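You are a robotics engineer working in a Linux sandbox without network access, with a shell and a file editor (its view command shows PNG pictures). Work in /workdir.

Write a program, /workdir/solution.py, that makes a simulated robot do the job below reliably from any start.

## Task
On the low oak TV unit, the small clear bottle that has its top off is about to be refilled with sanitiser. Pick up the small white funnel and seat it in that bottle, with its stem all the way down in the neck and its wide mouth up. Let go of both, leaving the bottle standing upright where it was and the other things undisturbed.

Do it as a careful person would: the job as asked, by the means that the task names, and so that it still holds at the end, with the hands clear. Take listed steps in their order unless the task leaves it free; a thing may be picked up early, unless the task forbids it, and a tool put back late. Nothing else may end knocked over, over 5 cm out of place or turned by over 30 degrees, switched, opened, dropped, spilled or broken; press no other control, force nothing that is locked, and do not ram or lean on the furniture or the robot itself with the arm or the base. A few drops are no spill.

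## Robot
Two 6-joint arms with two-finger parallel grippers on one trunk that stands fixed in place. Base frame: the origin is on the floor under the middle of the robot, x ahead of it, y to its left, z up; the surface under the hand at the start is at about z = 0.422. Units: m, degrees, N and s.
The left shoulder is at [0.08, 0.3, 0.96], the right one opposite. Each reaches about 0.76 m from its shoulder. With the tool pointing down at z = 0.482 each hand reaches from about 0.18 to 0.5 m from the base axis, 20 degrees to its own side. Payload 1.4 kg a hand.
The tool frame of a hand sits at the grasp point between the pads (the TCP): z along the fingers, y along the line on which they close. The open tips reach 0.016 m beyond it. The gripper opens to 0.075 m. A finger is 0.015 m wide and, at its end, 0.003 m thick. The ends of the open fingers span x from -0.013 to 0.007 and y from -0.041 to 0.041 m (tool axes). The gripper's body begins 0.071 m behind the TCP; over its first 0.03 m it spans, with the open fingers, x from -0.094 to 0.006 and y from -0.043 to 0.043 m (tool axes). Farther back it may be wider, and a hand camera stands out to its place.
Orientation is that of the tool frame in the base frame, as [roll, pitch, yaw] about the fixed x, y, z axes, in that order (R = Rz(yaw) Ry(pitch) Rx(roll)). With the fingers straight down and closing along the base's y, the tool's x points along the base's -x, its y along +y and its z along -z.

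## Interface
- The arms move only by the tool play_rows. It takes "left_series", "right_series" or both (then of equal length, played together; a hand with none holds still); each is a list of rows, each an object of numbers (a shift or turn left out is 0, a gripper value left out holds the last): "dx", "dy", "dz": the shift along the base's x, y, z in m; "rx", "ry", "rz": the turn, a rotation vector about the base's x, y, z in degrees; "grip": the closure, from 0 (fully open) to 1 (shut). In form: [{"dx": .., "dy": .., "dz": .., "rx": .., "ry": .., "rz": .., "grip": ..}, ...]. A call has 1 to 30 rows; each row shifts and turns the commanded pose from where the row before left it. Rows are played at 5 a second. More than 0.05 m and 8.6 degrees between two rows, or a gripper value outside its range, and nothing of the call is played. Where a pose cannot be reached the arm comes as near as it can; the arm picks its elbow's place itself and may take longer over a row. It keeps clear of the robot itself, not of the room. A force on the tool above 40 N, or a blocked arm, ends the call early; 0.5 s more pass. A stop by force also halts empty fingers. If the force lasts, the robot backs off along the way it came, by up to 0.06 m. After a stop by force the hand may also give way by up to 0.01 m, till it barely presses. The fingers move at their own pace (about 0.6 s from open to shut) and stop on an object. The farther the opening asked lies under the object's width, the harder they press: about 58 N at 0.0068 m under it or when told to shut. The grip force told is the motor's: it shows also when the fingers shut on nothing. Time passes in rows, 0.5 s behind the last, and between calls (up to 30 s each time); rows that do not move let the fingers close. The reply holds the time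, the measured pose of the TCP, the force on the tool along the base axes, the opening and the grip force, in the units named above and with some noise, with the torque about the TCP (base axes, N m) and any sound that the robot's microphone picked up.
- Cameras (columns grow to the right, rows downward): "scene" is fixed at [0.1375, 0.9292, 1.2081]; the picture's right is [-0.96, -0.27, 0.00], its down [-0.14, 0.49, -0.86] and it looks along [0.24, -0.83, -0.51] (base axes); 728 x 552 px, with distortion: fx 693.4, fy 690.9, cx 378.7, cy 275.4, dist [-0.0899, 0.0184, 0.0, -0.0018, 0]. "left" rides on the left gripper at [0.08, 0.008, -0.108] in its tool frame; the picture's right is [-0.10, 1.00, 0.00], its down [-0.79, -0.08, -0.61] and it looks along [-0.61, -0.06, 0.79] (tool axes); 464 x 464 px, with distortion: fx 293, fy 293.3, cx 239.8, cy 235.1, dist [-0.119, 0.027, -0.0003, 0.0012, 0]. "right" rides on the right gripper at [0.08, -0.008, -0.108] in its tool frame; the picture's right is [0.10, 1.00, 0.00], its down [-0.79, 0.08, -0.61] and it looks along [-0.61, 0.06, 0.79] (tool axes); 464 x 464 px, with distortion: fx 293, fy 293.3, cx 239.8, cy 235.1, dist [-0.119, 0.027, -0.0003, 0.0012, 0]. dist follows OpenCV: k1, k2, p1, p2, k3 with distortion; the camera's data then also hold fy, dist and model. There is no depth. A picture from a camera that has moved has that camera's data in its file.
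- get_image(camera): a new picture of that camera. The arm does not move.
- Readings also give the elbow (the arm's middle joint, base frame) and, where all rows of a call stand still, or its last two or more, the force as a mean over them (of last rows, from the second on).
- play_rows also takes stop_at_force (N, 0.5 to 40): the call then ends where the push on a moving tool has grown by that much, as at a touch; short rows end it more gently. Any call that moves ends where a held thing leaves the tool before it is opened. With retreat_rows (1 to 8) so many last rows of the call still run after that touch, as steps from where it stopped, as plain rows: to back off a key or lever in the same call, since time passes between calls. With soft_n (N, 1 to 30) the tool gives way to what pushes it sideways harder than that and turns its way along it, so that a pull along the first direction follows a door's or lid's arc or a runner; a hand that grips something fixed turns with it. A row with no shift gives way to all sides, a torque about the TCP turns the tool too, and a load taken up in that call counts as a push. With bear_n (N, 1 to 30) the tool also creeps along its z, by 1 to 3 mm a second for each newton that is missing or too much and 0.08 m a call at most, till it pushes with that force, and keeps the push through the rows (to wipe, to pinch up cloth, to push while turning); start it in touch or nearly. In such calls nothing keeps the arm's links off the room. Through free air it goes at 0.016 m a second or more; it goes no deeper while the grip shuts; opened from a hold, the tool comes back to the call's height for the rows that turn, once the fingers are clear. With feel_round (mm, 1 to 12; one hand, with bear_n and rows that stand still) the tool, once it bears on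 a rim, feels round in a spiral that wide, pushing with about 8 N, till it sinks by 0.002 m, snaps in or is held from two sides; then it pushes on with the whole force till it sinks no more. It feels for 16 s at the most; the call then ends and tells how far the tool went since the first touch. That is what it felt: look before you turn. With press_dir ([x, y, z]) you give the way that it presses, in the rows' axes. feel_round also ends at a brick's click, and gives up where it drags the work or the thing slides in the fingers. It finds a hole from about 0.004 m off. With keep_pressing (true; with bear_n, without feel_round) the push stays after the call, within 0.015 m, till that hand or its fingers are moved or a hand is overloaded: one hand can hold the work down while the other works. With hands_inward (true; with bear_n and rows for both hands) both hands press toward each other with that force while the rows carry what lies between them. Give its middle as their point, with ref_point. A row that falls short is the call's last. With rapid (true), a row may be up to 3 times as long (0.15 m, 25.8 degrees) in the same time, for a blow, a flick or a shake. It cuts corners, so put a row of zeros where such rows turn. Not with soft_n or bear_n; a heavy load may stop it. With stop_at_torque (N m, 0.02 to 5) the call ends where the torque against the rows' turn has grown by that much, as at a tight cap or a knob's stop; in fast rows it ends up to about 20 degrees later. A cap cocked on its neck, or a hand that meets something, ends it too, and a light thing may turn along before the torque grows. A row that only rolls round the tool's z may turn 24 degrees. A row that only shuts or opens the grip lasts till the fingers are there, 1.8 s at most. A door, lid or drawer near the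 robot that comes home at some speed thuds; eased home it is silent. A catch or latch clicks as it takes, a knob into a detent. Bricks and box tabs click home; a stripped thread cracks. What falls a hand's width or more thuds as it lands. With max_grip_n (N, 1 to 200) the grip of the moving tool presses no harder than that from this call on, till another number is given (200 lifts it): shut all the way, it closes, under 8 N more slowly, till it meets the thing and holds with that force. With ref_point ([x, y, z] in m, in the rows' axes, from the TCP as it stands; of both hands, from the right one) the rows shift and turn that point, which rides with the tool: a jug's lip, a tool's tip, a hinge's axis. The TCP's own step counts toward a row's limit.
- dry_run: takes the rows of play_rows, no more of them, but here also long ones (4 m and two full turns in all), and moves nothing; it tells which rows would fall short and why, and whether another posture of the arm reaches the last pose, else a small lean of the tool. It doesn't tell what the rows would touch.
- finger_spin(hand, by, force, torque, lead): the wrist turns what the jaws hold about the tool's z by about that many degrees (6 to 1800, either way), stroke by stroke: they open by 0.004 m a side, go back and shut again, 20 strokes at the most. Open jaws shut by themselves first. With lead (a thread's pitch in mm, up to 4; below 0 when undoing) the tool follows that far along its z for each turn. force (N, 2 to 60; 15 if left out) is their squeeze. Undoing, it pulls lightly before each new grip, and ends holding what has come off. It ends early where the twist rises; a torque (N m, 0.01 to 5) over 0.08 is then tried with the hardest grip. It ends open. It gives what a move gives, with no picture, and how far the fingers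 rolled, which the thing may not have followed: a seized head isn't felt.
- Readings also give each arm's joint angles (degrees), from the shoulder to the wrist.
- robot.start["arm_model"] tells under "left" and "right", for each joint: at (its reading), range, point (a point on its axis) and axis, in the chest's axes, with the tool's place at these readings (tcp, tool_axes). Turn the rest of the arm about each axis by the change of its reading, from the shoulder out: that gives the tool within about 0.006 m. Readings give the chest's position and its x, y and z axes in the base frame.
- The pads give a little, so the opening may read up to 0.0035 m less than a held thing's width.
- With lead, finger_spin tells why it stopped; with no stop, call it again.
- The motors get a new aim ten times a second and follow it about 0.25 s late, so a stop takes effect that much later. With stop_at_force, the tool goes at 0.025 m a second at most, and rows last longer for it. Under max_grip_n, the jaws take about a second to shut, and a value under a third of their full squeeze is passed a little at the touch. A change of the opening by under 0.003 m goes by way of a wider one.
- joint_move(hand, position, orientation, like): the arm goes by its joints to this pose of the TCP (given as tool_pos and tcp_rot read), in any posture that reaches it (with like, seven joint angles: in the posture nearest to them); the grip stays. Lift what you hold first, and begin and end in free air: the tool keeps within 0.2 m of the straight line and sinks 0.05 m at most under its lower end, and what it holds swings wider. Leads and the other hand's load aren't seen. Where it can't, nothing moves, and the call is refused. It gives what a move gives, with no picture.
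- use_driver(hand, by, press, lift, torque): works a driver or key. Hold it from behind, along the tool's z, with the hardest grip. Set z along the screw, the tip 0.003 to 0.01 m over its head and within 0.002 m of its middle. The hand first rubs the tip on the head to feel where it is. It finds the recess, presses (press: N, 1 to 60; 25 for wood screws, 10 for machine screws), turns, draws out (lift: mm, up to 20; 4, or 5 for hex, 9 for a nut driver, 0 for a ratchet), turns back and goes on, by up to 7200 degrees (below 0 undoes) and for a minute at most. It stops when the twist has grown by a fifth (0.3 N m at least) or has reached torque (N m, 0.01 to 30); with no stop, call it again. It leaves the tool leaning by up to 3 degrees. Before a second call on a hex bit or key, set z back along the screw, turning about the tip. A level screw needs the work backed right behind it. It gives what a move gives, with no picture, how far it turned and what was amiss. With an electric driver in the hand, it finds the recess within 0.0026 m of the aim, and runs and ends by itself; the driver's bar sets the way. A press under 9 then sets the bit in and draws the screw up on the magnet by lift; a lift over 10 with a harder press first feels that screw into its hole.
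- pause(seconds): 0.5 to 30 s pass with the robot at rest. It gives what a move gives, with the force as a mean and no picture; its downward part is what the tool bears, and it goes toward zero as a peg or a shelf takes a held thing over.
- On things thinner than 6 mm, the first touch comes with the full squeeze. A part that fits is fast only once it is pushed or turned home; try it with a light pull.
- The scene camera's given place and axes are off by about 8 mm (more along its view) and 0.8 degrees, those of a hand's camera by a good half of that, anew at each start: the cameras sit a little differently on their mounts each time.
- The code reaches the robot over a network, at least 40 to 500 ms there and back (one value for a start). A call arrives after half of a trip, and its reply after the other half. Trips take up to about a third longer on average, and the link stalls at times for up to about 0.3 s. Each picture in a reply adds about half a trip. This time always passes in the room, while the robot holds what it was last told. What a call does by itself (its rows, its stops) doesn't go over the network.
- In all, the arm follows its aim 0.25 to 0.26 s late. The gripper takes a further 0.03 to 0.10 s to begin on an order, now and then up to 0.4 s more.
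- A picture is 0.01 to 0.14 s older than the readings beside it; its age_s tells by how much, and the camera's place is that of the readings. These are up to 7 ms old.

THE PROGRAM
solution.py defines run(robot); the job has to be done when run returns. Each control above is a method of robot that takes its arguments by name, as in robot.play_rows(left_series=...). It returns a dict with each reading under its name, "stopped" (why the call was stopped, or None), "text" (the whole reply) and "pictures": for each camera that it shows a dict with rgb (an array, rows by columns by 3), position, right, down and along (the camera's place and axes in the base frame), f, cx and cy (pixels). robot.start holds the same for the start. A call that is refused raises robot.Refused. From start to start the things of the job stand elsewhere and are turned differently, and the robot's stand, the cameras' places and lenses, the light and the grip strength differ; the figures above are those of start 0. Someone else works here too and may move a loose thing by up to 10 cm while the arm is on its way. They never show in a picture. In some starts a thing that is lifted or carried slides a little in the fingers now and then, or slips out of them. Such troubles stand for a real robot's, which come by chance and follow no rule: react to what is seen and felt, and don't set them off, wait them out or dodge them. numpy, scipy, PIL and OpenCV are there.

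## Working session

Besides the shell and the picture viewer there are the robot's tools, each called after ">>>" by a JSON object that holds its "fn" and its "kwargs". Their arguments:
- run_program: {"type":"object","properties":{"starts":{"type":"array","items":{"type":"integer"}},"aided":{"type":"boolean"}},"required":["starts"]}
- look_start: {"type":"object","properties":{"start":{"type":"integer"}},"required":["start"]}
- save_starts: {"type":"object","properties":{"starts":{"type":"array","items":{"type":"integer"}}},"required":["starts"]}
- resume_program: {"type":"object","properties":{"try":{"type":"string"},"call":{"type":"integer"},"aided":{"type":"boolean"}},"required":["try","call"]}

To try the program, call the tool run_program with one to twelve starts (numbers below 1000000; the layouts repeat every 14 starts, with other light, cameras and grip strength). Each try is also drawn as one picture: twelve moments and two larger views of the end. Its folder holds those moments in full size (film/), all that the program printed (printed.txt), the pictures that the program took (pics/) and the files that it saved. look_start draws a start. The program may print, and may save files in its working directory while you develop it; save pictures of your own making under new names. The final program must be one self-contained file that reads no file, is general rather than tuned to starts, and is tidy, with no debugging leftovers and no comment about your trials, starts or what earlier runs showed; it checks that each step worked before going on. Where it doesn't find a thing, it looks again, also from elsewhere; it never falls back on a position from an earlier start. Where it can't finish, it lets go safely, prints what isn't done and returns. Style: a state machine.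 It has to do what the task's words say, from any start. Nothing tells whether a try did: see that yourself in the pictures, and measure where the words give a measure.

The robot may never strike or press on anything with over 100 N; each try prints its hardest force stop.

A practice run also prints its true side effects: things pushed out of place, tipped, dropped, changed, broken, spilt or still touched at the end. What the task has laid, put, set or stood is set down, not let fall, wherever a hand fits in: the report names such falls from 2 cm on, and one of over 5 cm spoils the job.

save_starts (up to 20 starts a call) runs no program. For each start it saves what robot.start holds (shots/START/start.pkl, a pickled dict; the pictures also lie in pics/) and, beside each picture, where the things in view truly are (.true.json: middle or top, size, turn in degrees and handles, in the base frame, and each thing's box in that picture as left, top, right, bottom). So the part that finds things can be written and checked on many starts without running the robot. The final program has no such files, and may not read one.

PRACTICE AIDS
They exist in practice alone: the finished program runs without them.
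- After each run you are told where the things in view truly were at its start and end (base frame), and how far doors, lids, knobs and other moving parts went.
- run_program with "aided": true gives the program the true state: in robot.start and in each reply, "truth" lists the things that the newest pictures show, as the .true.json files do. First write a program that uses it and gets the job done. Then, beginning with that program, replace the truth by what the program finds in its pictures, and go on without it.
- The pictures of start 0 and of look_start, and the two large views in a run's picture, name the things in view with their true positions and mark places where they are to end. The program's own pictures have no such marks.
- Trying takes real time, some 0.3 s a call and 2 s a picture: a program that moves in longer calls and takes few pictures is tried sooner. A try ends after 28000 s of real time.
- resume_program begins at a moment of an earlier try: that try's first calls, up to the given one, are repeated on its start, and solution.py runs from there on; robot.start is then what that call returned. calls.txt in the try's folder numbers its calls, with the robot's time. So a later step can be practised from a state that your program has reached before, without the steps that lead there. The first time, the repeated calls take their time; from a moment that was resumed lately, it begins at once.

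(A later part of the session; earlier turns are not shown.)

```bash
cd /workdir; cat src/a_head.py src/f_plan.py; cat dev/exp5.py; cat dev/build.py dev/hook.py dev/core.py dev/ed.py dev/sum.sh
```

```text
"""Seat the small white funnel in the open clear bottle on the TV unit.

The funnel is gripped across its rim. Funnel, bottle and fingers are located by
fitting their outlines to the pictures, and the last centimetres of each move
are steered by what the hand's own camera sees. Lengths are in metres.
"""
from collections import namedtuple

import cv2
import numpy as np
from scipy.spatial.transform import Rotation

UP = np.array([0.0, 0.0, 1.0])
LEVEL = np.array([1.0, 1.0, 0.0])
TABLE_Z = 0.422
TABLE_DEPTH = 0.37  # from its front edge to the wall
TABLE_AREA = ((0.20, -0.42), (0.80, 0.40))  # the part of the room that is searched
FUNNEL_HEIGHT, FUNNEL_RADIUS = 0.0475, 0.024
BOTTLE_HEIGHT = 0.091
SEAT = 0.0255  # height of a seated funnel's rim over the neck
OPEN_GAP = 0.075

Pose = namedtuple("Pose", "pos axis")  # middle of a round thing's mouth, and the way it faces


# ---------------------------------------------------------------- geometry

def unit(v):
    return v / np.maximum(np.linalg.norm(v, axis=-1, keepdims=True), 1e-12)


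def length(v):
    return np.linalg.norm(v, axis=-1)


def dot(a, b):
    return np.sum(a * b, axis=-1)


def turn(vector):
    return Rotation.from_rotvec(vector).as_matrix()


def turn_onto(a, b):
    """The smallest rotation vector that takes direction a to direction b."""
    cross = np.cross(a, b)
    return unit(cross) * np.arctan2(length(cross), a @ b)


def degrees_between(a, b):
    return np.degrees(length(turn_onto(a, b)))


def bearing(angle):
    return np.stack([np.cos(angle), np.sin(angle), np.zeros_like(angle)], -1)


def frame_along(axis):
    """Axes whose z is the given one and whose y is level."""
    y = np.cross(UP, axis)
    y = unit(y) if length(y) > 1e-6 else np.array([0.0, 1.0, 0.0])
    return np.column_stack([np.cross(y, axis), y, axis])


def at_height(pos, z):
    return pos * LEVEL + UP * z


def lattice(*axes):
    return np.stack(np.meshgrid(*axes, indexing="ij"), -1).reshape(-1, len(axes))


def along_lines(corners, count):
    """Evenly spread points on a chain of lines, and the chain's direction at each."""
    corners = np.asarray(corners, float)
    sides = np.diff(corners, axis=0)
    shares = (np.arange(count) + 0.5) / count
    points = corners[:-1, None] + sides[:, None] * shares[:, None]
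    return points.reshape(-1, corners.shape[1]), np.repeat(unit(sides), count, axis=0)


# ---------------------------------------------------------------- grips and plans

SPINS = np.radians(np.arange(0, 360, 4.0))
STAND_OFF = 0.085  # from a place of work to where the hand first looks at it
FINGER_LINE = unit(np.array([0.3, 0.0, 0.95]))  # the way the fingers point, in the tool frame
WALL_SLOPE = np.radians(32)  # of the funnel's wall near the rim, from its axis
STOP_COST = 10  # what putting the funnel down on the way weighs against awkward poses

# A way to hold the funnel: its pose in the tool frame, the fingers' opening round it, and what speaks against it.
Grip = namedtuple("Grip", "hold opening cost seats")
Leg = namedtuple("Leg", "arm grip target")  # an arm grips the funnel so and takes it there


def across_rim(slant, depth, cost):
    """Both fingers outside the rim, so far beyond it and leaning so far from the funnel's axis."""
    middle = np.array([0.001, 0.0, 0.016]) - depth * FINGER_LINE
    return Grip(Pose(middle, np.array([-np.sin(slant), 0.0, -np.cos(slant)])), 0.061, cost, True)


def on_wall(slant, side):
    """One finger in the mouth and one outside, leaning so far along the wall."""
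    down_wall, outward = np.array([np.sin(slant), 0.0, np.cos(slant)]), np.array([0.0, side, 0.0])
    sine, cosine = np.sin(WALL_SLOPE), np.cos(WALL_SLOPE)
    middle = np.array([0.001, 0.0, 0.016]) - 0.011 * FINGER_LINE - FUNNEL_RADIUS * (cosine * outward - sine * down_wall)
    return Grip(Pose(middle, -cosine * down_wall - sine * outward), 0.022, 3 + (slant - 0.3) ** 2 * 4, True)


def on_stem(slant):
    """Both fingertips on the stem."""
    axis = np.array([-np.sin(slant), 0.0, -np.cos(slant)])
    return Grip(Pose(np.array([0.001, 0.0, 0.016]) - 0.0045 * FINGER_LINE + 0.035 * axis, axis), 0.019, 4, False)


GRIPS = ([across_rim(slant, 0.014, 0) for slant in np.radians(np.arange(10, 62, 4))]
         + [across_rim(slant, 0.008, 1.5) for slant in np.radians(np.arange(-30, 135, 6))]
         + [on_wall(slant, side) for slant in np.radians(np.arange(-12, 50, 10)) for side in (1, -1)]
         + [on_stem(slant) for slant in np.radians(np.arange(100, 285, 12))])


def seated_in(bottle):
    return Pose(bottle.pos + bottle.axis * SEAT, bottle.axis)


def on_table(funnel):
    return funnel.pos[2] < TABLE_Z + BOTTLE_HEIGHT - 0.015


def way_out(rot):
    """The direction in which the hand leaves a place: between straight up and straight back."""
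    return unit(UP - rot[..., 2])


def tool_poses(room, arm, grips, target, spins=SPINS):
    """For each grip, the tool's poses round the axis of a funnel at the target, and how awkward each is."""
    frames = np.array([frame_along(grip.hold.axis).T for grip in grips])
    rots = frame_along(target.axis) @ turn(spins[:, None] * UP) @ frames[:, None]
    pos = target.pos - np.einsum("gsij,gj->gsi", rots, [grip.hold.pos for grip in grips])
    openings = np.array([[grip.opening] for grip in grips])
    upward = rots[..., 2, :]
    fingers = (upward * [1, 0, 1]) @ FINGER_FRAME.T - np.abs(upward[..., 1:2]) * (FINGER_FRAME[:, 1] + openings[..., None] / 2)
    body = upward @ HAND_BALLS[:, :3].T - HAND_BALLS[:, 3] - 0.008
    over_table = pos[..., 2] + np.minimum(fingers.min(axis=-1), body.min(axis=-1)) - TABLE_Z
    camera_rise = np.degrees(np.arcsin(unit(pos + rots @ arm.camera_pos - target.pos)[..., 2]))
    able = (over_table > 0) & (upward[..., 2] < -0.3)
    if not on_table(target):
        able &= (camera_rise > -5) & (camera_rise < 55) & np.array([[grip.seats] for grip in grips])
    joints, spare = arm.solve(pos[able], rots[able])
    back_joints, back_spare = arm.solve(pos[able] + STAND_OFF * way_out(rots[able]), rots[able])
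    reached = arm.can_take(joints, spare, True) & arm.can_take(back_joints, back_spare, True)
    able[able] = reached
    costs = np.full(able.shape, np.inf)
    if able.any():
        joints, spare, rise = joints[reached], spare[reached], camera_rise[able]
        gap = np.minimum(room.clearance(*arm.balls(joints, openings[np.nonzero(able)[0], 0]), on_table(target)),
                         room.clearance(*arm.balls(back_joints[reached], OPEN_GAP)) + 0.005)
        wants = [(0.035 - spare) / 0.015, (0.05 - gap) / 0.016, (0.012 - over_table[able]) / 0.005,
                 (joints[:, 1] - arm.limits[1, 1]) / 0.08 + 2.5, np.abs(joints[:, 4]) / 0.8, np.abs(joints[:, 5]) / 2, (15 - rise) / 15,
                 (rise - 30) / 20 * (not on_table(target))]
        costs[able] = np.where(gap > 0.008, np.sum(np.maximum(wants, 0) ** 2, axis=0), np.inf)
    return pos, rots, costs


def best_pose(room, arm, grip, target):
    """The least awkward tool pose for the target, or None."""
    pos, rots, costs = (values[0] for values in tool_poses(room, arm, [grip], target))
    return (pos[costs.argmin()], rots[costs.argmin()]) if np.isfinite(costs.min()) else None


def resting_places(room):
    """Ways to put the funnel down on the table, clear of the things and of the front edge."""
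    away, wall = room.wall
    along = np.cross(UP, away)
    things = np.array([post.top for post in room.posts] + [room.bottle.pos]) * LEVEL
    spots = lattice(wall - TABLE_DEPTH + np.array([0.07, 0.105, 0.14]),
                    np.arange((things @ along).min() + 0.04, (things @ along).max() + 0.02, 0.035)) @ [away, along]
    spots = spots[length(spots[:, None] - things).min(axis=1) > 0.07]
    stances = [STANDING] + [lying(angle) for angle in np.arange(12) * np.pi / 6]
    return [Pose(spot + stance.pos + 0.02 * stance.axis * LEVEL, stance.axis) for spot in spots for stance in stances]


def tipped(place):
    """The funnel on its rim, turned up just so far that it will roll over into the lying pose."""
    dip = np.radians(18)
    return Pose(at_height(place.pos, TABLE_Z + FUNNEL_RADIUS * np.cos(dip)),
                unit(place.axis * LEVEL) * np.cos(dip) - UP * np.sin(dip))


def plan(room, arms, first_arm=None, holding=None):
    """The first leg of the easiest way to the bottle, with stops on the table where no grip serves both ends."""
    options = [(arm, grip) for arm in arms for grip in GRIPS]
    dislike = np.array([grip.cost for _, grip in options])

    def costs(target):
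        return np.concatenate([tool_poses(room, arm, GRIPS, target, SPINS[::2])[2].min(axis=1) for arm in arms])

    if holding:
        firsts, at_start = [(first_arm, holding)], np.zeros(1)
    else:
        firsts = options
        at_start = dislike + costs(room.funnel) + [0 if first_arm in (arm, None) else np.inf for arm, _ in options]
    if at_start.min() == np.inf:
        return None

    def first_leg(target, at_target):
        return at_start + (tool_poses(room, first_arm, [holding], target)[2].min() if holding else at_target)

    targets = [seated_in(room.bottle)]
    table = [costs(targets[0])]
    if first_leg(targets[0], table[0]).min() > STOP_COST + at_start.min() + table[0].min() + 2:
        targets += resting_places(room)
        table += [costs(target) for target in targets[1:]]
    table = np.array(table)
    legs = (dislike + table[:, None] + table).min(axis=-1) + STOP_COST
    rest = np.r_[0, np.full(len(targets) - 1, np.inf)]
    for _ in range(3):
        rest = np.minimum(rest, (legs + rest).min(axis=1))
    ends = list(zip(targets, table, rest))
    if not holding.seats if holding else room.funnel.axis[2] < 0:
        ends += [(tipped(place), costs(tipped(place)), cost) for place, _, cost in ends if place.axis[2] < 0.8]
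    total = np.array([first_leg(target, at_target) + cost for target, at_target, cost in ends])
    end, option = np.unravel_index(total.argmin(), total.shape)
    trace("cost", total=round(total.min(), 1), rest=round(ends[end][2], 1))
    return Leg(*firsts[option], ends[end][0]) if np.isfinite(total.min()) else None
def trace(*a, **k): pass
def run(robot):
    import pickle
    global CREEP_LAG
    job = Job(robot); log = []
    for a in job.arms: a.settle_aim(); job.park(a)
    a = job.arms[1]; rng = np.random.default_rng(2); local = np.array([0.028, 0.0, 0.038]); tip = lambda: a.pos + a.rot @ local
    for q in ([28, 85, 27, 25, 0, -20], [32, 70, 50, 15, 0, 0], [40, 42, 100, -3, 0, 0]):
        q = np.radians(q); a.follow(np.linspace(a.joints, q, 20), 0.1); pos, rot = a.chain(q)[:2]
        neck = pos + rot @ local - UP * 0.014; print(neck)
        for trial in range(6):
            for mode, nimble, CREEP_LAG in (("side", [0, 0, .15, 1, 1, 0], .5), ("bearing", [1, 0, .15, 1, 0, 0], .5), ("side0", [0, 0, .15, 1, 1, 0], 0.0)):
                a.NIMBLENESS = np.array(nimble, float)
                a.move(pos + UP * 0.012, rot); a.move(pos + rng.normal(0, .002, 3) * LEVEL, rot); track = []
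                for step in range(25):
                    way = unit(a.levers(a.joints, local)[0][1]); across = frame_along(way)[:, :2]
                    miss = neck - tip(); height = -miss[2]; track.append(np.r_[miss @ across, height])
                    if height < -0.003: break
                    if height < 0.0015: a.creep(local, 0 * UP, across, 0.003)
                    elif length(miss @ across) > 0.0035: a.shift(miss + way * 0.008 / way[2], local, 0.02)
                    else:
                        centred = length(miss @ across) < 0.0008 + 0.00003 * step
                        drop = 0.004 if centred else height - np.clip(height, 0.005, 0.009)
                        a.creep(local, 0.7 * miss, across, drop)
                log.append((round(np.degrees(q[2])), mode, np.array(track) * 1000))
    pickle.dump(log, open("exp.pkl", "wb"))
import glob,sys
src=''.join(open(f).read() for f in sorted(glob.glob('/workdir/src/*.py')))
open('/workdir/dev/core.py','w').write(src)
if len(sys.argv)>1:
    open('/workdir/solution.py','w').write(src+''.join('\n\n'+open(f).read() for f in sys.argv[1:] if f!='final'))
import pickle as _pk, time as _tm, traceback as _tb
_LOG = []; _TR = open("trace.txt", "w") if __name__ != "core" else None
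_LAST = {}; _COUNT = {}; _MAX_SURVEYS = 7
def _f(v, k=1000): return "[" + " ".join("%.1f" % (x * k) for x in v) + "]"
def _p(p):
    if not p: return "None"
    if p.axis[2] > .9: return _f(p.pos) + _f(np.degrees(p.axis[:2]), 1)
    return _f(p.pos) + "<yaw %.0f tilt %.0f>" % (np.degrees(np.arctan2(p.axis[1], p.axis[0])), np.degrees(np.arccos(p.axis[2])))
def _say(*a):
    print(*a, file=_TR, flush=True)
def _truth():
    out = ""
    for t in _LAST.get("truth", []):
        if t["name"] == "small funnel": out += " TF%s t%s" % ([round(c * 1000) for c in t["centre"]], t["tilt"])
        if t["name"] == "small white-topped spray bottle": out += " TB%s t%s" % ([round(c * 1000) for c in t["centre"][:2]], t["tilt"])
    return out
def trace(tag, **k):
    n = len(_LOG)
    if tag == "state":
        a = k["job"].arm
        _COUNT[k["name"]] = _COUNT.get(k["name"], 0) + 1
        if _COUNT.get("survey", 0) > _MAX_SURVEYS or _COUNT.get("align", 0) > 9: raise RuntimeError("dev abort")
        _say("== %s call %d t=%.0f %s %s gap %.1f held %s" % (k["name"], n, _LAST.get("clock", 0), a.name, _f(a.pos), a.gap * 1000, _p(k["job"].held)))
    elif tag in ("find_near", "track"):
        _say("  #%d %s %s %.2f %s d%s" % (n, tag, "F" if k["shape"] is FUNNEL else "B", k["agree"], _p(k["pose"]), _f(k["pose"].pos - k["expected"].pos) if k["pose"] else ""), _truth())
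        _FITS.append((n, tag, "F" if k["shape"] is FUNNEL else "B", k["view"].pos, k["view"].axes, k["pose"] and tuple(k["pose"]), k["agree"], tuple(k["expected"]), np.packbits(k["view"].free > .5)))
    elif tag == "room":
        r = k["room"]
        _FITS.append((n, "room", "R", [(v.pos, v.axes, np.packbits(v.free > .5)) for v in k["views"]], None, None, 0, None))
        _say("  room F", _p(r.funnel), "B", _p(r.bottle), [_f(p.top) for p in r.posts], r.wall and (round(np.degrees(np.arctan2(r.wall[0][1], r.wall[0][0]))), round(r.wall[1], 3)), _truth())
    elif tag == "plan":
        l = k["leg"]
        _say("  plan", l and (l.arm.name, "A" if l.grip.opening > .03 else "B" if l.grip.seats else "C", _f(l.grip.hold.pos), _f(l.grip.hold.axis, 100), round(np.degrees(np.arctan2(-l.grip.hold.axis[0], -l.grip.hold.axis[2]))), _p(l.target)))
    else:
        _say("  " + tag, *["%s %s" % (a, _p(b) if isinstance(b, Pose) else _f(b) if isinstance(b, np.ndarray) else b) for a, b in k.items()])
_FITS = []
class _Spy:
    def __init__(self, robot): self._r = robot; self.start = robot.start; self.Refused = robot.Refused
    def __getattr__(self, name):
        def call(**k):
            r = getattr(self._r, name)(**k)
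            _LAST.update({a: r[a] for a in ("truth", "clock") if a in r})
            _LOG.append((name, k, _slim(r)))
< truncated lines 299-1403 >
... sink])))
        arm.follow(max(options, key=lambda option: option[:2])[2], 0.08 if self.held else 0.12)

    def stand_off(self, pos, rot):
        self.travel(self.arm, pos + STAND_OFF * way_out(rot), rot)

    def park(self, arm):
        self.travel(arm, *lookout(arm, 0))

    def bring(self, hold, target, offset):
        """Move straight till the hold is at the target plus the offset, unless that takes a large turn."""
        arm = self.arm
        fix = turn_onto(arm.rot @ hold.axis, target.axis)
        rot = turn(fix) @ arm.rot
        return length(fix) < np.radians(12) and arm.move(target.pos + offset - rot @ hold.pos, rot)

    def back_off(self):
        arm = self.arm
        arm.move(arm.pos + (0.035 * UP if self.held else -0.022 * arm.rot @ FINGER_LINE))
        arm.move(arm.pos + 0.06 * way_out(arm.rot))

    def let_go(self):
        self.held = None
        self.arm.set_fingers(self.leg.grip.opening if self.leg else OPEN_GAP)
        self.back_off()
        self.arm.set_fingers(OPEN_GAP)

    # ------------------------------------------------------------ sights

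    def see_held(self, view):
        """Measure anew how the funnel sits in the fingers."""
        funnel = track_funnel(view, self.arm.from_tool(self.held), pivot=self.arm.pos)
        if funnel:
            self.held = self.arm.to_tool(funnel)
        return funnel

    def see_neck(self):
        """Measure funnel and bottle in one picture; tells whether both were found."""
        view = self.arm.look()
        funnel = self.see_held(view)
        bottle = funnel and track_bottle(view, self.room.bottle.pos, funnel)
        self.room.bottle = bottle or self.room.bottle
        trace("neck", depth=round(self.depth() * 1000, 1), miss=self.stem() - self.neck())
        return bool(bottle)

    def note_funnel(self, view, funnel):
        """Keep the funnel's pose, and square the hand's axes by the way it rests on the table."""
        if on_table(funnel):
            funnel = self.arm.level(view, funnel.axis, settled(funnel).axis)(funnel)
        self.funnel, self.room.funnel = funnel, settled(funnel) if on_table(funnel) else funnel

    def sight(self):
        return unit(self.room.bottle.pos - self.arm.pos - self.arm.rot @ self.arm.camera_pos)

    def neck(self):
        """The middle of the bottle's mouth."""
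        return self.room.bottle.pos - self.range_error * self.sight()

    def depth(self):
        """How far the held funnel's tip is below the top of the neck."""
        funnel = self.arm.from_tool(self.held)
        return (self.neck() - funnel.pos + FUNNEL_HEIGHT * funnel.axis) @ self.room.bottle.axis

    def tilt(self):
        return degrees_between(self.arm.rot @ self.held.axis, self.room.bottle.axis)

    def stem_is_inside(self):
        return self.depth() > 0.0025 and length((self.stem() - self.neck()) * LEVEL) < 0.006

    def stem(self):
        """The point of the held funnel's stem that is nearest to the top of the neck."""
        funnel = self.arm.from_tool(self.held)
        return funnel.pos - funnel.axis * (FUNNEL_HEIGHT - max(self.depth(), 0))

    # ------------------------------------------------------------ states

    def survey(self):
        """Look over the table from both hands and the fixed camera."""
        arms = sorted(self.arms, key=lambda arm: arm is not self.arm)
        views = []
        for number in range(2 + min(self.dead_ends, 1)):
            for arm in arms:
                self.travel(arm, *lookout(arm, number))
                views.append(arm.look())
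                level_by_bottles(arm, views[-1])
                if number:
                    self.park(arm)
        views.append(View(self.robot.get_image(camera="scene")["pictures"]["scene"]))
        self.room = Room(views)
        trace("room", room=self.room, views=views)
        return self.choose

    def choose(self):
        """Plan the next leg: which hand, which grip, and where to."""
        room = self.room
        missing = [name for name, thing in (("funnel", room.funnel), ("open bottle", room.bottle), ("wall", room.wall))
                   if not thing]
        holding = (self.arm, self.leg.grip._replace(hold=self.held)) if self.held else ()
        leg = None if missing else plan(room, self.arms, *holding)
        trace("plan", leg=leg)
        if not leg:
            why = f"the {missing[0]} was not found" if missing else "no hand can take it there"
            self.outcome = f"Not done: the funnel is not seated in the bottle, as {why}."
            self.dead_ends += 1
            return self.give_up if self.dead_ends > 3 else self.put_back if self.held else self.survey
        self.leg, self.dead_ends = leg, 0
        if leg.arm is not self.arm:
            self.park(self.arm)
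            self.arm = leg.arm
        return self.carry if self.held else self.approach

    def approach(self):
        """Bring the open hand near the funnel and find it from there."""
        arm, room = self.arm, self.room
        mapped = room.funnel
        self.stand_off(*best_pose(room, arm, self.leg.grip, mapped))
        view = arm.look()
        funnel = find_funnel(view, mapped)
        if not funnel:
            return self.survey
        self.note_funnel(view, funnel)
        confirmed = self.doubted is not None and length(mapped.pos - self.doubted) < 0.015
        if length((room.funnel.pos - mapped.pos) * LEVEL) > 0.025 and not confirmed:
            self.doubted = mapped.pos
            return self.survey
        room.shift(room.funnel.pos - mapped.pos)
        return self.reach

    def reach(self):
        """Bring the fingers round the funnel, looking on the way."""
        arm, room = self.arm, self.room
        leg = plan(room, self.arms, arm)
        trace("plan", leg=leg)
        if not leg:
            return self.choose
        self.leg = leg
        pos, rot = best_pose(room, arm, leg.grip, room.funnel)
        self.stand_off(pos, rot)
        arm.set_fingers(leg.grip.opening)
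        for offset in (STAND_OFF * way_out(rot), 0.05 * way_out(rot), -0.022 * rot @ FINGER_LINE, 0 * UP):
            moved = self.bring(leg.grip.hold, self.funnel, offset)
            view = arm.look()
            funnel = moved and track_funnel(view, self.funnel)
            if not funnel:
                self.let_go()
                return self.survey
            self.note_funnel(view, funnel)
        return self.grip

    def grip(self):
        """Centre the fingers on the funnel, close them lightly, lift it and see that it comes along."""
        arm, hold = self.arm, self.leg.grip.hold
        for _ in range(3):
            miss = arm.to_tool(self.funnel).pos - hold.pos
            trace("grip", miss=miss)
            if np.all(np.abs(miss) < [0.0025, 0.001, 0.003]):
                break
            if abs(miss[2]) > 0.003:
                arm.move(arm.pos + arm.rot @ miss, speed=0.02)
            arm.trim(arm.from_tool(hold).pos, self.funnel.pos, arm.rot[:, :2])
            self.funnel = track_funnel(arm.look(), self.funnel) or self.funnel
        self.held, self.gripped_at = arm.to_tool(self.funnel), (arm.pos, arm.rot)
        arm.shut()
        trace("shut", gap=arm.gap)
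        if not arm.holds_something():
            return self.recover
        arm.move(arm.pos + UP * 0.02)
        if not self.see_held(arm.look()) or length(self.held.pos - hold.pos) > 0.014:
            arm.move(self.gripped_at[0])
            self.let_go()
            return self.survey
        return self.carry

    def carry(self):
        """Take the funnel to just before its target, and look at both from there."""
        arm, room = self.arm, self.room
        target = self.leg.target if on_table(self.leg.target) else seated_in(room.bottle)
        goal = best_pose(room, arm, self.leg.grip._replace(hold=self.held), target)
        if goal is None:
            return self.choose
        self.stand_off(*goal)
        view = arm.look()
        funnel = self.see_held(view)
        if not funnel:
            return self.put_back if arm.holds_something() else self.recover
        if on_table(target):
            level_by_bottles(arm, view)
            return self.set_down
        bottle = find_bottle(view, room.bottle, funnel)
        if not bottle and arm.move(arm.pos - 0.03 * way_out(arm.rot)):
            view = arm.look()
            bottle = find_bottle(view, room.bottle, self.see_held(view) or funnel)
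        if not bottle:
            return self.put_back
        bottle = arm.level(view, bottle.axis)(bottle)
        elsewhere = length((bottle.pos - room.bottle.pos) * LEVEL) > 0.025
        room.bottle, self.range_error = bottle, 0.0
        return self.choose if elsewhere else self.align

    def align(self):
        """Hold the funnel upright, a finger's width over the neck."""
        for depth in (-0.03, -0.014, -0.014, -0.014):
            if not (self.bring(self.held, seated_in(self.room.bottle), UP * (FULL_DEPTH - depth)) and self.see_neck()):
                return self.recover
            if depth > -0.02 and self.tilt() < 3:
                break
        return self.centre

    def centre(self):
        """Put the tip of the stem on the arc along which the shoulder will swing it into the neck."""
        arm = self.arm
        for attempt in range(7):
            way = unit(arm.swing(self.stem()))
            across = frame_along(way)[:, :2]
            aim = self.neck() - unit(way * LEVEL) * AIM_OFF[self.missed_entries % len(AIM_OFF)]
            miss = length((aim - self.stem()) @ across)
            trace("centre", miss=(aim - self.stem()) @ across)
            if miss < 0.0006 + 0.0001 * attempt and 0.002 < -self.depth() < HOVER + 0.006:
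                return self.enter
            if miss > 0.003:
                arm.move(arm.pos + aim + way * HOVER / way[2] - self.stem(), speed=0.02)
            if not HOVER - 0.003 < -self.depth() < HOVER + 0.005:
                arm.swing_down(self.stem(), -HOVER - self.depth())
            arm.trim(self.stem(), aim, across, 0.0004)
            if not self.see_neck() or self.tilt() > 7:
                break
        return self.withdraw

    def enter(self):
        """Swing the tip into the neck. If it lands on the rim instead, that tells the neck's true distance."""
        self.mouth = self.neck()
        self.arm.swing_down(self.stem(), ENTRY - self.depth())
        if not self.see_neck():
            return self.withdraw
        if self.stem_is_inside():
            return self.insert
        if self.depth() < 0.0025:
            rim_says = self.range_error + self.depth() / (self.sight() @ self.room.bottle.axis)
            self.range_error = np.clip(rim_says, -0.006, 0.006)
            trace("range", error=round(self.range_error * 1000, 1))
        return self.withdraw

    def insert(self):
        """Lower the stem down the neck, seeing at each step that it is inside, and let go at the bottom."""
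        arm, last = self.arm, FULL_DEPTH - 0.0015
        for depth in (0.013, last, last, last):
            moved = arm.move(arm.pos + (self.mouth - self.stem()) * LEVEL - UP * (depth - self.depth()), speed=0.015)
            if not (moved and self.see_neck() and self.stem_is_inside()):
                break
            if self.depth() > last - 0.002 and length((self.neck() - self.mouth) * LEVEL) < 0.004:
                self.let_go()
                return self.check
            arm.trim(self.stem(), self.mouth, np.eye(3)[:, :2], 0.0018)
        return self.withdraw

    def withdraw(self):
        """Lift the stem clear of the neck, to aim again."""
        self.missed_entries += 1
        self.arm.move(self.arm.pos + UP * max(0.011 + self.depth(), 0.003))
        self.room.bottle = Pose(self.room.bottle.pos - (self.room.bottle.axis - UP) * BOTTLE_HEIGHT, UP)
        if self.missed_entries % 5 == 0 or not self.see_neck():
            return self.recover
        return self.centre if self.tilt() < 4 else self.align

    def set_down(self):
        """Put the funnel on the table, for a new grip or for the other hand."""
        reading_error = (self.funnel.pos - self.room.funnel.pos)[2]
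        for height in (0.03, 0.008):
            offset = UP * (reading_error + height)
            if not (self.bring(self.held, self.leg.target, offset) and self.see_held(self.arm.look())):
                return self.put_back if self.arm.holds_something() else self.recover
        self.bring(self.held, self.leg.target, UP * (reading_error - 0.001))
        self.let_go()
        return self.survey

    def put_back(self):
        """Put the funnel down where it was picked up, to look again with empty hands."""
        pos, rot = self.gripped_at
        self.stand_off(pos, rot)
        for offset in (0.02 * UP, 0 * UP):
            self.arm.move(pos + offset, rot)
        self.let_go()
        return self.survey

    def check(self):
        """See, from up to three places, that the funnel sits deep and upright in the standing bottle."""
        arm, room = self.arm, self.room
        room.funnel = None
        for _ in range(3):
            view = arm.look()
            bottle = find_bottle(view, room.bottle, seated_in(room.bottle))
            funnel = bottle and track_funnel(view, seated_in(bottle), pivot=bottle.pos)
            trace("check", funnel=funnel, bottle=bottle)
            if funnel and is_seated(funnel, bottle) and degrees_between(bottle.axis, UP) < 8:
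                return self.finish
            room.funnel = funnel or room.funnel
            arm.move(arm.pos - 0.01 * way_out(arm.rot))
        return self.choose if room.funnel else self.survey

    def recover(self):
        """Get clear after a stop or a failed step, and go on with or without the funnel."""
        if self.held and self.arm.holds_something():
            self.back_off()
            return self.choose
        at_neck = self.held and length(self.stem() - self.room.bottle.pos) < 0.03
        self.let_go()
        return self.check if at_neck else self.survey

    def finish(self):
        self.outcome = "Done: the funnel is seated in the bottle."
        self.park(self.arm)

    def give_up(self):
        if self.held:
            self.put_back()
        self.park(self.arm)


def run(robot):
    Job(robot).run()
def edit(p,*pairs):
    p='/workdir/src/'+p; s=open(p).read()
    for a,b in pairs:
        if isinstance(a,tuple):
            i=s.index(a[0]); j=s.index(a[1],i); s=s[:i]+b+s[j:]
        else:
            assert s.count(a)==1,(s.count(a),a); s=s.replace(a,b)
    open(p,'w').write(s)
#!/bin/bash
# one line of states per try
bash /workdir/dev/keep.sh
for d in /workdir/runs/$1_start*; do echo -n "$(basename $d): "; grep -E "^==|^  plan|Error|stopped|cpu" $d/trace.txt | sed -E "s/^== ([a-z_]+) call ([0-9]+).*/\1/; s/^  plan \('(.)[a-z]*', '(.)', '[^']*', '[^']*', (-?[0-9]+), '\[[^ ]* [^ ]* (...).*/(\1\2\3>\4)/; s/^  plan None/(none)/" | tr '\n' ' '; grep "^==" $d/trace.txt | tail -1 | grep -o "t=[0-9]*"; done
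```

```bash
cd /workdir; cat src/b_vision.py src/c_scan.py src/e_room.py; cat dev/replay.py
```

```text
# ---------------------------------------------------------------- pictures

def sample(image, pixels):
    """The image's values at the given places, interpolated."""
    flat = pixels.reshape(-1, 2)
    padded = np.zeros((len(flat) // 1024 * 1024 + 1024, 2), np.float32)
    padded[:len(flat)] = flat
    values = cv2.remap(image, padded.reshape(-1, 1024, 2), None, cv2.INTER_LINEAR,
                       borderMode=cv2.BORDER_REPLICATE)
    values = values.reshape((-1,) + image.shape[2:])[:len(flat)]
    return values.reshape(pixels.shape[:-1] + image.shape[2:])


class View:
    """A picture with its camera, and the channels that the searches work on."""

    def __init__(self, picture):
        self.pos = np.array(picture["position"], float)
        u, _, vt = np.linalg.svd(np.column_stack([picture[k] for k in ("right", "down", "along")]))
        self.axes = u @ vt
        self.focal = np.array([picture["f"], picture.get("fy", picture["f"])], float)
        self.centre = np.array([picture["cx"], picture["cy"]], float)
        self.dist = np.array(picture.get("dist", np.zeros(5)), float)

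        self.rgb = cv2.GaussianBlur(np.asarray(picture["rgb"], np.float32), (0, 0), 0.6)
        red, green, blue = cv2.split(cv2.GaussianBlur(self.rgb, (0, 0), 1.0) + 1.0)
        brown = (red > 1.2 * green) & (blue < 0.55 * red) & (red > 15)
        share = float(np.median(blue[brown] / red[brown])) if brown.sum() > 500 else 0.2
        self.wood_red = float(np.median(red[brown])) if brown.sum() > 500 else 100.0
        # Oak in any shade is near zero in this channel; white and clear plastic stand out.
        self.pale = self.rgb[..., 2] - share * self.rgb[..., 0]
        self.paleness = (blue / red - share) / (1 - share)
        self.wood = ((self.paleness < 0.22) & (red > 1.05 * green) & (red > 10)).astype(np.float32)
        whitish = (self.paleness > 0.6) & (red > 0.5 * self.wood_red)
        oak = np.median(self.rgb[brown], axis=0) if brown.sum() > 500 else np.array([100.0, 70.0, 20.0])
        white = np.median(self.rgb[whitish], axis=0) if whitish.sum() > 500 else np.array([100.0, 100.0, 90.0])
        # Pink is what no mix of oak and white gives.
        self.pink = (self.rgb @ unit(np.cross(oak, white)) / (length(self.rgb) + 30)).astype(np.float32)
        grey = self.rgb.mean(axis=2, keepdims=True)
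        self.colour = 0.4 * grey + 2 * (self.rgb - grey)  # hue counts for more than shading
        self.free = np.zeros_like(self.wood)  # where the picture shows the room
        self.free[2:-2, 2:-2] = 1

    def project(self, points):
        local = (points - self.pos) @ self.axes
        flat = np.clip(local[..., :2] / np.maximum(local[..., 2:], 1e-3), -2, 2)
        x, y = flat[..., 0], flat[..., 1]
        r2 = x * x + y * y
        k1, k2, p1, p2, k3 = self.dist
        bounded = np.minimum(r2, 2.0)
        gain = 1 + bounded * (k1 + bounded * (k2 + bounded * k3))
        u = x * gain + 2 * p1 * x * y + p2 * (r2 + 2 * x * x)
        v = y * gain + p1 * (r2 + 2 * y * y) + 2 * p2 * x * y
        return np.stack([u, v], -1) * self.focal + self.centre

    def at(self, image, points):
        return sample(image, self.project(points))

    def shows(self, points):
        return self.at(self.free, points) > 0.99

    def pixel_size(self, point):
        return length(point - self.pos) / self.focal[0]

    def blank(self, points):
        """Mark the part of the picture that a convex body covers."""
        hull = cv2.convexHull(np.round(self.project(points)).astype(np.int32))
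        cv2.fillConvexPoly(self.free, hull, 0)


# ---------------------------------------------------------------- shapes

class Shape:
    """A body of revolution: radius and height in mm, from its foot up to its mouth at zero.

    Each ring is (radius, height, kind, arc): a bright "line" or a "step" that is bright on
    its outside, on the "near" or "far" half of the body or "all" round it.
    """

    def __init__(self, profile, rings=()):
        self.profile = np.array(profile, float) / 1000
        self.rings = [(r / 1000, z / 1000, kind, arc) for r, z, kind, arc in rings]
        self.height = -self.profile[0, 1]

    def covers(self, pose, eye, points, margin=0.0):
        """Whether the lines of sight to the points pass through the body."""
        sight = unit(points - eye)
        nearest = dot(pose.pos - pose.axis * self.height / 2 - eye, sight)
        steps = nearest[:, None] + np.linspace(-0.6, 0.6, 90) * self.height
        offset = eye + sight[:, None] * steps[..., None] - pose.pos
        z = offset @ pose.axis
        radius = np.interp(z, self.profile[:, 1], self.profile[:, 0] + margin, left=0, right=0)
        return (dot(offset, offset) - z * z < radius * radius - 1e-12).any(axis=1)

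    def _contour(self, reach, rise, step):
        """Rows of (radius, height, angle, tangent's r and z, normal's r and z) on the contour."""
        chain = np.vstack([[0, self.profile[0, 1]], self.profile, [0, 0]])
        sides = np.diff(chain, axis=0)
        normals = unit(sides[:, ::-1] * [1, -1])
        rows = []
        for i, (r, z) in enumerate(self.profile):
            angles = self._angles(r, step)
            faces = [n[0] * (reach * np.cos(angles) - r) + n[1] * (rise - z) for n in normals[i:i + 2]]
            between = unit(normals[i] + normals[i + 1])
            rows += [(r, z, a, 0, 0, *between) for a in angles[faces[0] * faces[1] < 0]]
        for start, side, normal in zip(self.profile[:-1], sides[1:], normals[1:]):
            for r, z in along_lines([start, start + side], max(1, round(length(side) / step)))[0]:
                cosine = (r - normal[1] * (rise - z) / normal[0]) / max(reach, 1e-6)
                if abs(cosine) < 1:
                    rows += [(r, z, sign * np.arccos(cosine), *side, *normal) for sign in (1, -1)]
        return rows

    @staticmethod
    def _angles(radius, step):
        count = max(10, int(2 * np.pi * radius / step))
        return (np.arange(count) + 0.5) * 2 * np.pi / count

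    def edges(self, pose, eye, step):
        """Points on the edges seen from the eye, the way to each one's dark side, and its kind."""
        frame = frame_along(pose.axis)
        local = (eye - pose.pos) @ frame
        rows = self._contour(np.hypot(local[0], local[1]), local[2], step)
        kinds = ["outline"] * len(rows)
        for r, z, kind, arc in self.rings:
            angles = self._angles(r, step)
            keep = {"all": angles >= 0, "near": np.cos(angles) > 0.3, "far": np.cos(angles) < -0.3}[arc]
            rows += [(r, z, a, 0, 0, -1, 0) for a in angles[keep]]
            kinds += [kind] * int(keep.sum())
        r, z, angle, tangent_r, tangent_z, normal_r, normal_z = np.array(rows).T[..., None]
        radial = bearing(angle[:, 0] + np.arctan2(local[1], local[0])) @ frame.T
        points = pose.pos + radial * r + pose.axis * z
        tangents = np.where(tangent_z == 0, np.cross(pose.axis, radial),
                            radial * tangent_r + pose.axis * tangent_z)
        outward = unit(np.cross(tangents, points - eye))
        outward *= np.sign(dot(outward, radial * normal_r + pose.axis * normal_z))[:, None]
        kinds = np.array(kinds)
        keep = (kinds != "outline") | ~self.covers(pose, eye, points + 0.0004 * outward)
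        if not 0.1 < local[2] / length(local) < 0.7 or step > 0.002:
            keep &= kinds != "step"  # too near another edge to be told from it
        return points[keep], outward[keep], kinds[keep]


FUNNEL = Shape([(4.25, -47.8), (4.9, -27.3), (22.85, -5), (24.15, 0)], [(23.05, 0.6, "step", "near")])
BOTTLE = Shape([(14.75, -90.6), (15.55, -88.6), (15.7, -23.75), (15.25, -19.85), (10.65, -12.15), (9.25, 0)],
               [(9.7, -11.95, "line", "all"), (13.25, -90.55, "line", "far")])

WIDE_SEARCH, NARROW_SEARCH = (6, 4, 3, 2, 1.5, 1.5), (2, 1.5, 1, 1, 1.5)  # pixels to an edge, in each round of a fit


def strengths(view, points, outward, kinds, offsets):
    """How plainly each edge shows at each offset (in pixels), and the pixels to a metre there."""
    pixels = view.project(points)
    across = (view.project(points + 1e-4 * outward) - pixels) / 1e-4
    scale, across = length(across), unit(across)
    # Bright things look a little larger than they are, and the shapes are drawn so; dark ones look smaller.
    inside, outside = (sample(view.rgb, pixels + k * across).mean(axis=1) + 1 for k in (-2.5, 2.5))
    shrunk = 0.35 * (1 - np.tanh(2 * np.log(inside / outside))) * (kinds == "outline")
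    places = pixels[:, None] + across[:, None] * (offsets - shrunk[:, None])[..., None]
    half = np.where(kinds == "line", np.maximum(1.5, 0.0013 * scale), 0.7)[:, None, None] * across[:, None]
    inner, middle, outer = (sample(view.pale, places + k * half) for k in (-1, 0, 1))
    step = inner - outer
    against_other = sample(view.wood, pixels + 4 * across)[:, None] < 0.5
    contrast = length(sample(view.colour, places - half) - sample(view.colour, places + half))
    step = np.where((kinds == "outline")[:, None] & against_other, contrast, step)
    return np.where((kinds == "line")[:, None], middle - (inner + outer) / 2, step), scale


def peaks(strength, offsets, reach):
    """Offset and height of the best peak in each row, near ones preferred."""
    inner = strength[:, 1:-1]
    is_peak = (inner >= strength[:, :-2]) & (inner >= strength[:, 2:])
    best = np.argmax(inner * is_peak * np.exp(-0.5 * (offsets[1:-1] / reach) ** 2), axis=1)
    row = np.arange(len(best))
    a, b, c = (strength[row, best + k] for k in range(3))
    fine = np.clip(0.5 * (a - c) / np.minimum(a - 2 * b + c, -1e-6), -1, 1) * (offsets[1] - offsets[0])
    return offsets[best + 1] + fine, np.maximum(b, 0) * is_peak[row, best]


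def robust_solve(jacobian, misses, weights, spread, prior, prior_sd):
    """Least squares that discounts misses beyond the spread and is drawn toward a prior."""
    x = np.zeros(jacobian.shape[1])
    stiffness = (0.5 / np.asarray(prior_sd)) ** 2
    for widening in (3, 2, 1, 1, 1):
        w = weights / (1 + ((misses - jacobian @ x) / (spread * widening)) ** 2)
        x = np.linalg.solve(jacobian.T @ (jacobian * w[:, None]) + np.diag(stiffness),
                            jacobian.T @ (w * misses) + stiffness * prior)
    return x


def fit(view, shape, guess, shift_sd=0.02, tilt_sd=5.0, hidden_by=None, reaches=WIDE_SEARCH):
    """Refine a pose on the picture's edges. Gives it with the share of edges that agree."""
    pose = guess
    step = max(0.0012, 1.5 * view.pixel_size(guess.pos))
    for reach in reaches:
        points, outward, kinds = shape.edges(pose, view.pos, step)
        keep = view.shows(points)
        if hidden_by is not None:
            keep &= ~FUNNEL.covers(hidden_by, view.pos, points, margin=0.0015)
        if keep.mean() < 0.3:
            return guess, 0.0
        points, outward, kinds = points[keep], outward[keep], kinds[keep]
        offsets = np.arange(-reach - 0.5, reach + 0.51, 0.5)
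        strength, scale = strengths(view, points, outward, kinds, offsets)
        misses, heights = peaks(strength, offsets, reach)
        weights = np.clip(heights / max(np.median(heights), 4.0), 0, 1) ** 2
        tilt_axes = frame_along(pose.axis)[:, :2]
        jacobian = np.column_stack([outward, np.cross(points - pose.pos, outward) @ tilt_axes]) * scale[:, None]
        prior = np.r_[guess.pos - pose.pos, turn_onto(pose.axis, guess.axis) @ tilt_axes]
        x = robust_solve(jacobian, misses, weights, reach / 4, prior, [shift_sd] * 3 + [np.radians(tilt_sd)] * 2)
        pose = Pose(pose.pos + x[:3], turn(tilt_axes @ x[3:]) @ pose.axis)
    agree = (np.abs(misses - jacobian @ x) < 0.8) & (heights > 3)
    return pose, float(agree.mean())


def match(view, shape, pose, shifts, on_wood=True, hidden_by=None):
    """How well the shape fits the picture at each shift from the pose, from 0 to 1."""
    pixel = view.pixel_size(pose.pos)
    points, outward, kinds = shape.edges(pose, view.pos, max(0.003, 2.5 * pixel))
    half = outward * max(0.0016, 1.5 * pixel)
    places = points + shifts[:, None]
    seen = view.shows(places)
    if hidden_by is not None:
        seen &= ~FUNNEL.covers(hidden_by, view.pos, points, margin=0.002)
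    inner, middle, outer = (view.at(view.pale, places + k * half) for k in (-1, 0, 1))
    step = inner - outer if on_wood else np.abs(inner - outer)
    strength = np.where(kinds == "line", 2 * middle - inner - outer, step)
    clear = np.tanh(strength / (4 + 0.5 * np.abs(np.minimum(inner, outer)) * on_wood + 0.1 * view.wood_red))
    weights = np.where(kinds == "outline", 1.0, 0.4) * seen
    return dot(clear, weights) / np.maximum(weights.sum(axis=1), 0.6 * np.sum(kinds == "outline"))


# ---------------------------------------------------------------- finding things

LYING = np.arctan2(FUNNEL_RADIUS - FUNNEL.profile[0, 0], FUNNEL_HEIGHT)  # slope of a lying funnel's axis
STANDING = Pose(UP * (TABLE_Z + FUNNEL_HEIGHT), UP)
UPSIDE_DOWN = Pose(UP * TABLE_Z, -UP)
BOTTLE_STANDING = Pose(UP * (TABLE_Z + BOTTLE_HEIGHT), UP)


def lying(angle):
    return Pose(UP * (TABLE_Z + FUNNEL_RADIUS * np.cos(LYING)),
                bearing(angle) * np.cos(LYING) + UP * np.sin(LYING))


def scan(view, shape, stances, area=TABLE_AREA, least=0.55, on_wood=True):
    """The places on the table where the shape may be in one of the stances, best first."""
    step = max(0.002, 1.6 * view.pixel_size(np.r_[np.mean(area, axis=0), TABLE_Z]))
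    places = lattice(*(np.arange(lo, hi, step) for lo, hi in zip(*area)), [0.0])
    ring = bearing(np.arange(8) * np.pi / 4) * 0.04
    found = []
    for stance in stances:
        middles = places + stance.pos - stance.axis * shape.height / 4
        likely = view.shows(middles) & (view.at(view.wood, middles) < 0.5)
        if on_wood:
            likely[likely] = view.at(view.wood, at_height(middles[likely], TABLE_Z + 0.01)[:, None] + ring).mean(1) > 0.3
        kept = places[likely]
        _, tiles = np.unique(np.floor(kept[:, :2] / (12 * step)) @ [1000, 1], return_inverse=True)
        for tile in range(tiles.max(initial=-1) + 1):
            group = kept[tiles == tile]
            middle = group.mean(axis=0)
            scores = match(view, shape, Pose(stance.pos + middle, stance.axis), group - middle, on_wood)
            if scores.max() > least:
                found.append((scores.max(), Pose(stance.pos + group[scores.argmax()], stance.axis)))
    best = []
    for score, pose in sorted(found, key=lambda f: -f[0]):
        if all(length((pose.pos - other.pos) * LEVEL) > 0.028 for _, other in best):
            best.append((score, pose))
    return best


def cap_pinkness(view, bottle):
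    """How pink it is where a cap on this bottle would be; None if that place is hidden."""
    cap = bottle.pos + lattice([-0.004, 0, 0.004], [-0.004, 0, 0.004], [-0.008, -0.003, 0.002])
    if view.shows(cap).mean() < 0.6:
        return None
    return float(np.median(view.at(view.pink, cap[view.shows(cap)])))


def scan_pump(view):
    """The likeliest place of the tall pump bottle: a clear body on the oak under a black top."""
    places = lattice(*(np.arange(lo, hi, 0.004) for lo, hi in zip(*TABLE_AREA)), [TABLE_Z])
    brightness = view.rgb.max(axis=2) / view.wood_red
    black = ((brightness < 0.6) & (view.wood < 0.5)).astype(np.float32)
    clear = ((view.pale > 0.12 * view.wood_red) & (view.wood < 0.5)).astype(np.float32)
    places = places[view.shows(places + UP * 0.2) & (view.at(black, places + UP * 0.2) > 0.5)]

    def share(image, radius, heights):
        offsets = (bearing(np.arange(8) * np.pi / 4) * radius + UP * np.array(heights)[:, None, None]).reshape(-1, 3)
        points = places[:, None] + offsets
        seen = view.shows(points)
        return dot(view.at(image, points), seen) / np.maximum(seen.sum(axis=1), len(offsets) / 2)

    scores = (share(black, 0.011, [0.195, 0.205]) * share(black, 0.003, [0.22, 0.235])
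              * share(clear, 0.018, [0.01, 0.04, 0.07, 0.1, 0.13]) * (1 - share(black, 0.03, [0.19]))
              * np.minimum(1, 2 * share(view.wood, 0.06, [0.0])))
    if scores.max(initial=0) < 0.3:
        return []
    return [(scores.max(), Pose(places[scores > 0.9 * scores.max()].mean(axis=0), UP))]


def find_wall(views):
    """The table's far edge as (direction away from the robot, distance), or None."""
    places = lattice(np.arange(0.1, 1.0, 0.005), np.arange(-0.6, 0.5, 0.005), [TABLE_Z])
    seen = sum(view.shows(places).astype(float) for view in views)
    wood = sum(view.at(view.wood * view.free, places) for view in views) / np.maximum(seen, 1)
    places, wood = places[seen > 0], wood[seen > 0]
    best = (30, None)
    for away in bearing(np.radians(np.arange(-100, 100, 1.5))):
        distance = places @ away
        band = np.maximum(distance / 0.005, 0).astype(int)
        total, count = (np.convolve(np.bincount(band, w, 300), np.ones(4) / 4, "valid") for w in (wood, 0 * wood + 1))
        share = total / np.maximum(count, 1)
        drop = (share[:-5] - share[5:]) * np.minimum(count[:-5], count[5:])
        drop[:40] = 0
        if drop.max() > best[0]:
            best = (drop.max(), (away, (drop.argmax() + 4.5) * 0.005))
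    return best[1]


# ---------------------------------------------------------------- the room

Sighting = namedtuple("Sighting", "kind score pose first_pos pink")
Post = namedtuple("Post", "top radius")  # an upright cylinder that is to be kept clear of

STANCES = [STANDING, UPSIDE_DOWN] + [lying(angle) for angle in np.arange(24) * np.pi / 12]
PINK = 0.033  # a bottle whose top is pinker than this has its cap on


def sightings(view):
    found = {"funnel": scan(view, FUNNEL, STANCES), "bottle": scan(view, BOTTLE, [BOTTLE_STANDING]),
             "pump": scan_pump(view)}
    return [Sighting(kind, score, pose, pose.pos, cap_pinkness(view, pose))
            for kind in found for score, pose in found[kind][:5]]


def turned_with(view, pos, turns):
    """Where a place that the view shows lies at its height, if the camera is truly turned so."""
    rays = (pos - view.pos) @ np.swapaxes(turns, -1, -2)
    return view.pos + rays * (pos - view.pos)[..., 2:] / rays[..., 2:]


def alike(a, b):
    return a.kind == b.kind and a.pose.axis @ b.pose.axis > 0.85


def register(views):
    """Turn each view till what it shows falls on what the others show, since no camera is quite true."""
    vectors = lattice(*[np.radians(np.arange(-7, 7.1, 0.7))] * 3)
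    turns = turn(vectors)
    seen = [sightings(view) for view in views]
    fixes = [np.eye(3)] * len(views)
    for spread in (0.04, 0.025, 0.016, 0.016):
        for i, view in enumerate(views):
            scores = -60 * dot(vectors, vectors) * length(view.pos - np.r_[np.mean(TABLE_AREA, axis=0), TABLE_Z]) ** 2
            for s in seen[i]:
                places = turned_with(view, s.first_pos, turns)
                for others in seen[:i] + seen[i + 1:]:
                    votes = [(o.score - 0.5) * np.exp(-(length(places - o.pose.pos) / spread) ** 2)
                             for o in others if alike(s, o)]
                    scores += (s.score - 0.5) * np.max(votes + [0 * scores], axis=0)
            fixes[i] = turns[scores.argmax()]
            seen[i] = [s._replace(pose=Pose(turned_with(view, s.first_pos, fixes[i]), s.pose.axis)) for s in seen[i]]
    for view, fix in zip(views, fixes):
        view.axes = fix @ view.axes
    return sum(seen, [])


class Room:
    """What stands on the table, put together from several pictures."""

    def __init__(self, views):
        groups = self._group(register(views))
        drift = np.median([s.pose.pos - s.first_pos for group in groups for s in group] or [0 * UP], axis=0)
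        for view in views:
            view.pos = view.pos - drift
        self.wall = find_wall(views)
        self.funnel, self.bottle, self.posts = None, None, []
        taken = []
        for group in groups:
            kind, axis = group[0].kind, unit(np.sum([s.pose.axis for s in group], axis=0))
            pos = np.mean([s.pose.pos for s in group], axis=0) - drift
            if any(length((pos - other) * LEVEL) < 0.028 for other in taken):
                continue
            taken.append(pos)
            if kind == "pump":
                self.posts += [Post(at_height(pos, TABLE_Z + 0.2), 0.045), Post(at_height(pos, TABLE_Z + 0.25), 0.035)]
            elif kind == "funnel":
                self.funnel = self.funnel or Pose(at_height(pos, group[0].pose.pos[2]), axis)
            elif not self.bottle and np.median([s.pink for s in group if s.pink is not None] or [1]) < PINK:
                self.bottle = Pose(pos, UP)
            else:
                self.posts.append(Post(pos + UP * 0.033, 0.018))

    @staticmethod
    def _group(seen):
        """Sightings of one thing from different sides, the surest things first."""
        groups = []
        for s in sorted(seen, key=lambda s: -s.score):
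            for group in groups:
                if alike(s, group[0]) and length(s.pose.pos - group[0].pose.pos) < 0.022:
                    group.append(s)
                    break
            else:
                groups.append([s])
        sure = [group for group in groups if len(group) > 1 and group[0].score > 0.62]
        return sorted(sure, key=lambda group: -sum(s.score - 0.5 for s in group))

    def shift(self, by):
        by = by * LEVEL
        self.posts = [Post(top + by, radius) for top, radius in self.posts]
        self.bottle = self.bottle and Pose(self.bottle.pos + by, self.bottle.axis)
        self.wall = self.wall and (self.wall[0], self.wall[1] + self.wall[0] @ by)

    def clearance(self, centres, radii, spare_bottle=True):
        """The least gap between each set of balls and the wall, the trunk and the things."""
        x, z = centres[..., 0], centres[..., 2]
        gaps = [np.maximum(x - 0.14, np.abs(z - 0.86) - 0.07), length(centres * LEVEL) - 0.11]
        if self.wall:
            gaps.append(self.wall[1] - centres @ self.wall[0])
        for top, radius in self.posts + ([Post(self.bottle.pos, 0.016)] if spare_bottle and self.bottle else []):
            beside, above = length((centres - top) * LEVEL) - radius, z - top[2]
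            gaps.append(np.hypot(np.maximum(beside, 0), np.maximum(above, 0)))
        return (np.min(gaps, axis=0) - radii).min(axis=-1)
from util import *
import core
core.trace=lambda *a,**k:None
class Fake: pass
def frames(run):
    """(call, arm name, view, {shape: (expected, pose, agree)}, truth, gap) for each tracked picture"""
    cache=f'/tmp/frames_{run}.pkl'
    L=runlog(run)
    if os.path.exists(cache): rows=pickle.load(open(cache,'rb'))
    else:
        r=Fake(); r.start=dict(L['start']); r.start['pictures']={c:dict(p,rgb=np.zeros((8,8,3),np.uint8)) for c,p in L['start']['pictures'].items()}
        arms={n:Arm(r,n) for n in('left','right')}; rows=[]
        for n,(name,k,rep) in enumerate(L['log'],1):
            if name=='play_rows':
                arms['left' if 'left_series' in k else 'right'].read(rep)
            elif k['camera']!='scene':
                a=arms[k['camera']]; p,T=picture(run,n,L); r.get_image=lambda camera:{'pictures':{camera:p}}
                v=a.look(); fs=[f for f in L['fits'] if f[0]==n and f[1] in('track','find_near')]
                if fs: rows.append((n,a.name,np.packbits(v.free>.5),fs,a.gap))
        pickle.dump(rows,open(cache,'wb'))
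    for n,name,free,fs,gap in rows:
        p,T=picture(run,n,L); v=View(p); v.free=np.unpackbits(free).reshape(v.free.shape).astype(np.float32); v.pos,v.axes=fs[0][3],fs[0][4]
        yield n,name,v,{f[2]:(Pose(*f[7]),f[5] and Pose(*f[5]),f[6]) for f in fs},T,gap
def show(v,shape,pose,size=480,half=None,hidden_by=None,extra=()):
    P,O,K=shape.edges(pose,v.pos,.0012); keep=v.shows(P)
    if hidden_by is not None: keep&=~FUNNEL.covers(hidden_by,v.pos,P,margin=.0015)
    off=np.arange(-2,2.01,.5); st,sc=strengths(v,P,O,K,off); m,h=peaks(st,off,1.5); ok=(np.abs(m)<.8)&(h>3)
    uv=v.project(P); c=(uv.min(0)+uv.max(0))/2; half=half or np.abs(uv-c).max()*1.2; k=-size/2/half
    M=np.array([[k,0,size/2-k*c[0]],[0,k,size/2-k*c[1]]])
    im=cv2.warpAffine(v.rgb.astype(np.uint8)[...,::-1].copy(),M,(size,size),flags=cv2.INTER_CUBIC)
    for u,o,kk in zip((uv-c)*k+size/2,ok,keep): cv2.circle(im,tuple(int(x*16) for x in u),20,(255,0,0) if not kk else (0,255,0) if o else (0,0,255),-1,cv2.LINE_AA,4)
    return im
def surveys(run):
    """(call, views) for each survey"""
    L=runlog(run)
    for f in L['fits']:
        if f[1]!='room': continue
        n=f[0]; calls=[i for i in range(1,n+1) if L['log'][i-1][0]=='get_image'][-len(f[3]):]
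        views=[]
        for c,(pos,axes,free) in zip(calls,f[3]):
            p,T=picture(run,c,L); v=View(p); v.pos,v.axes=pos,axes; v.free=np.unpackbits(free)[:v.free.size].reshape(v.free.shape).astype(np.float32); v.raw=View(p); views.append(v)
        yield n,views
```

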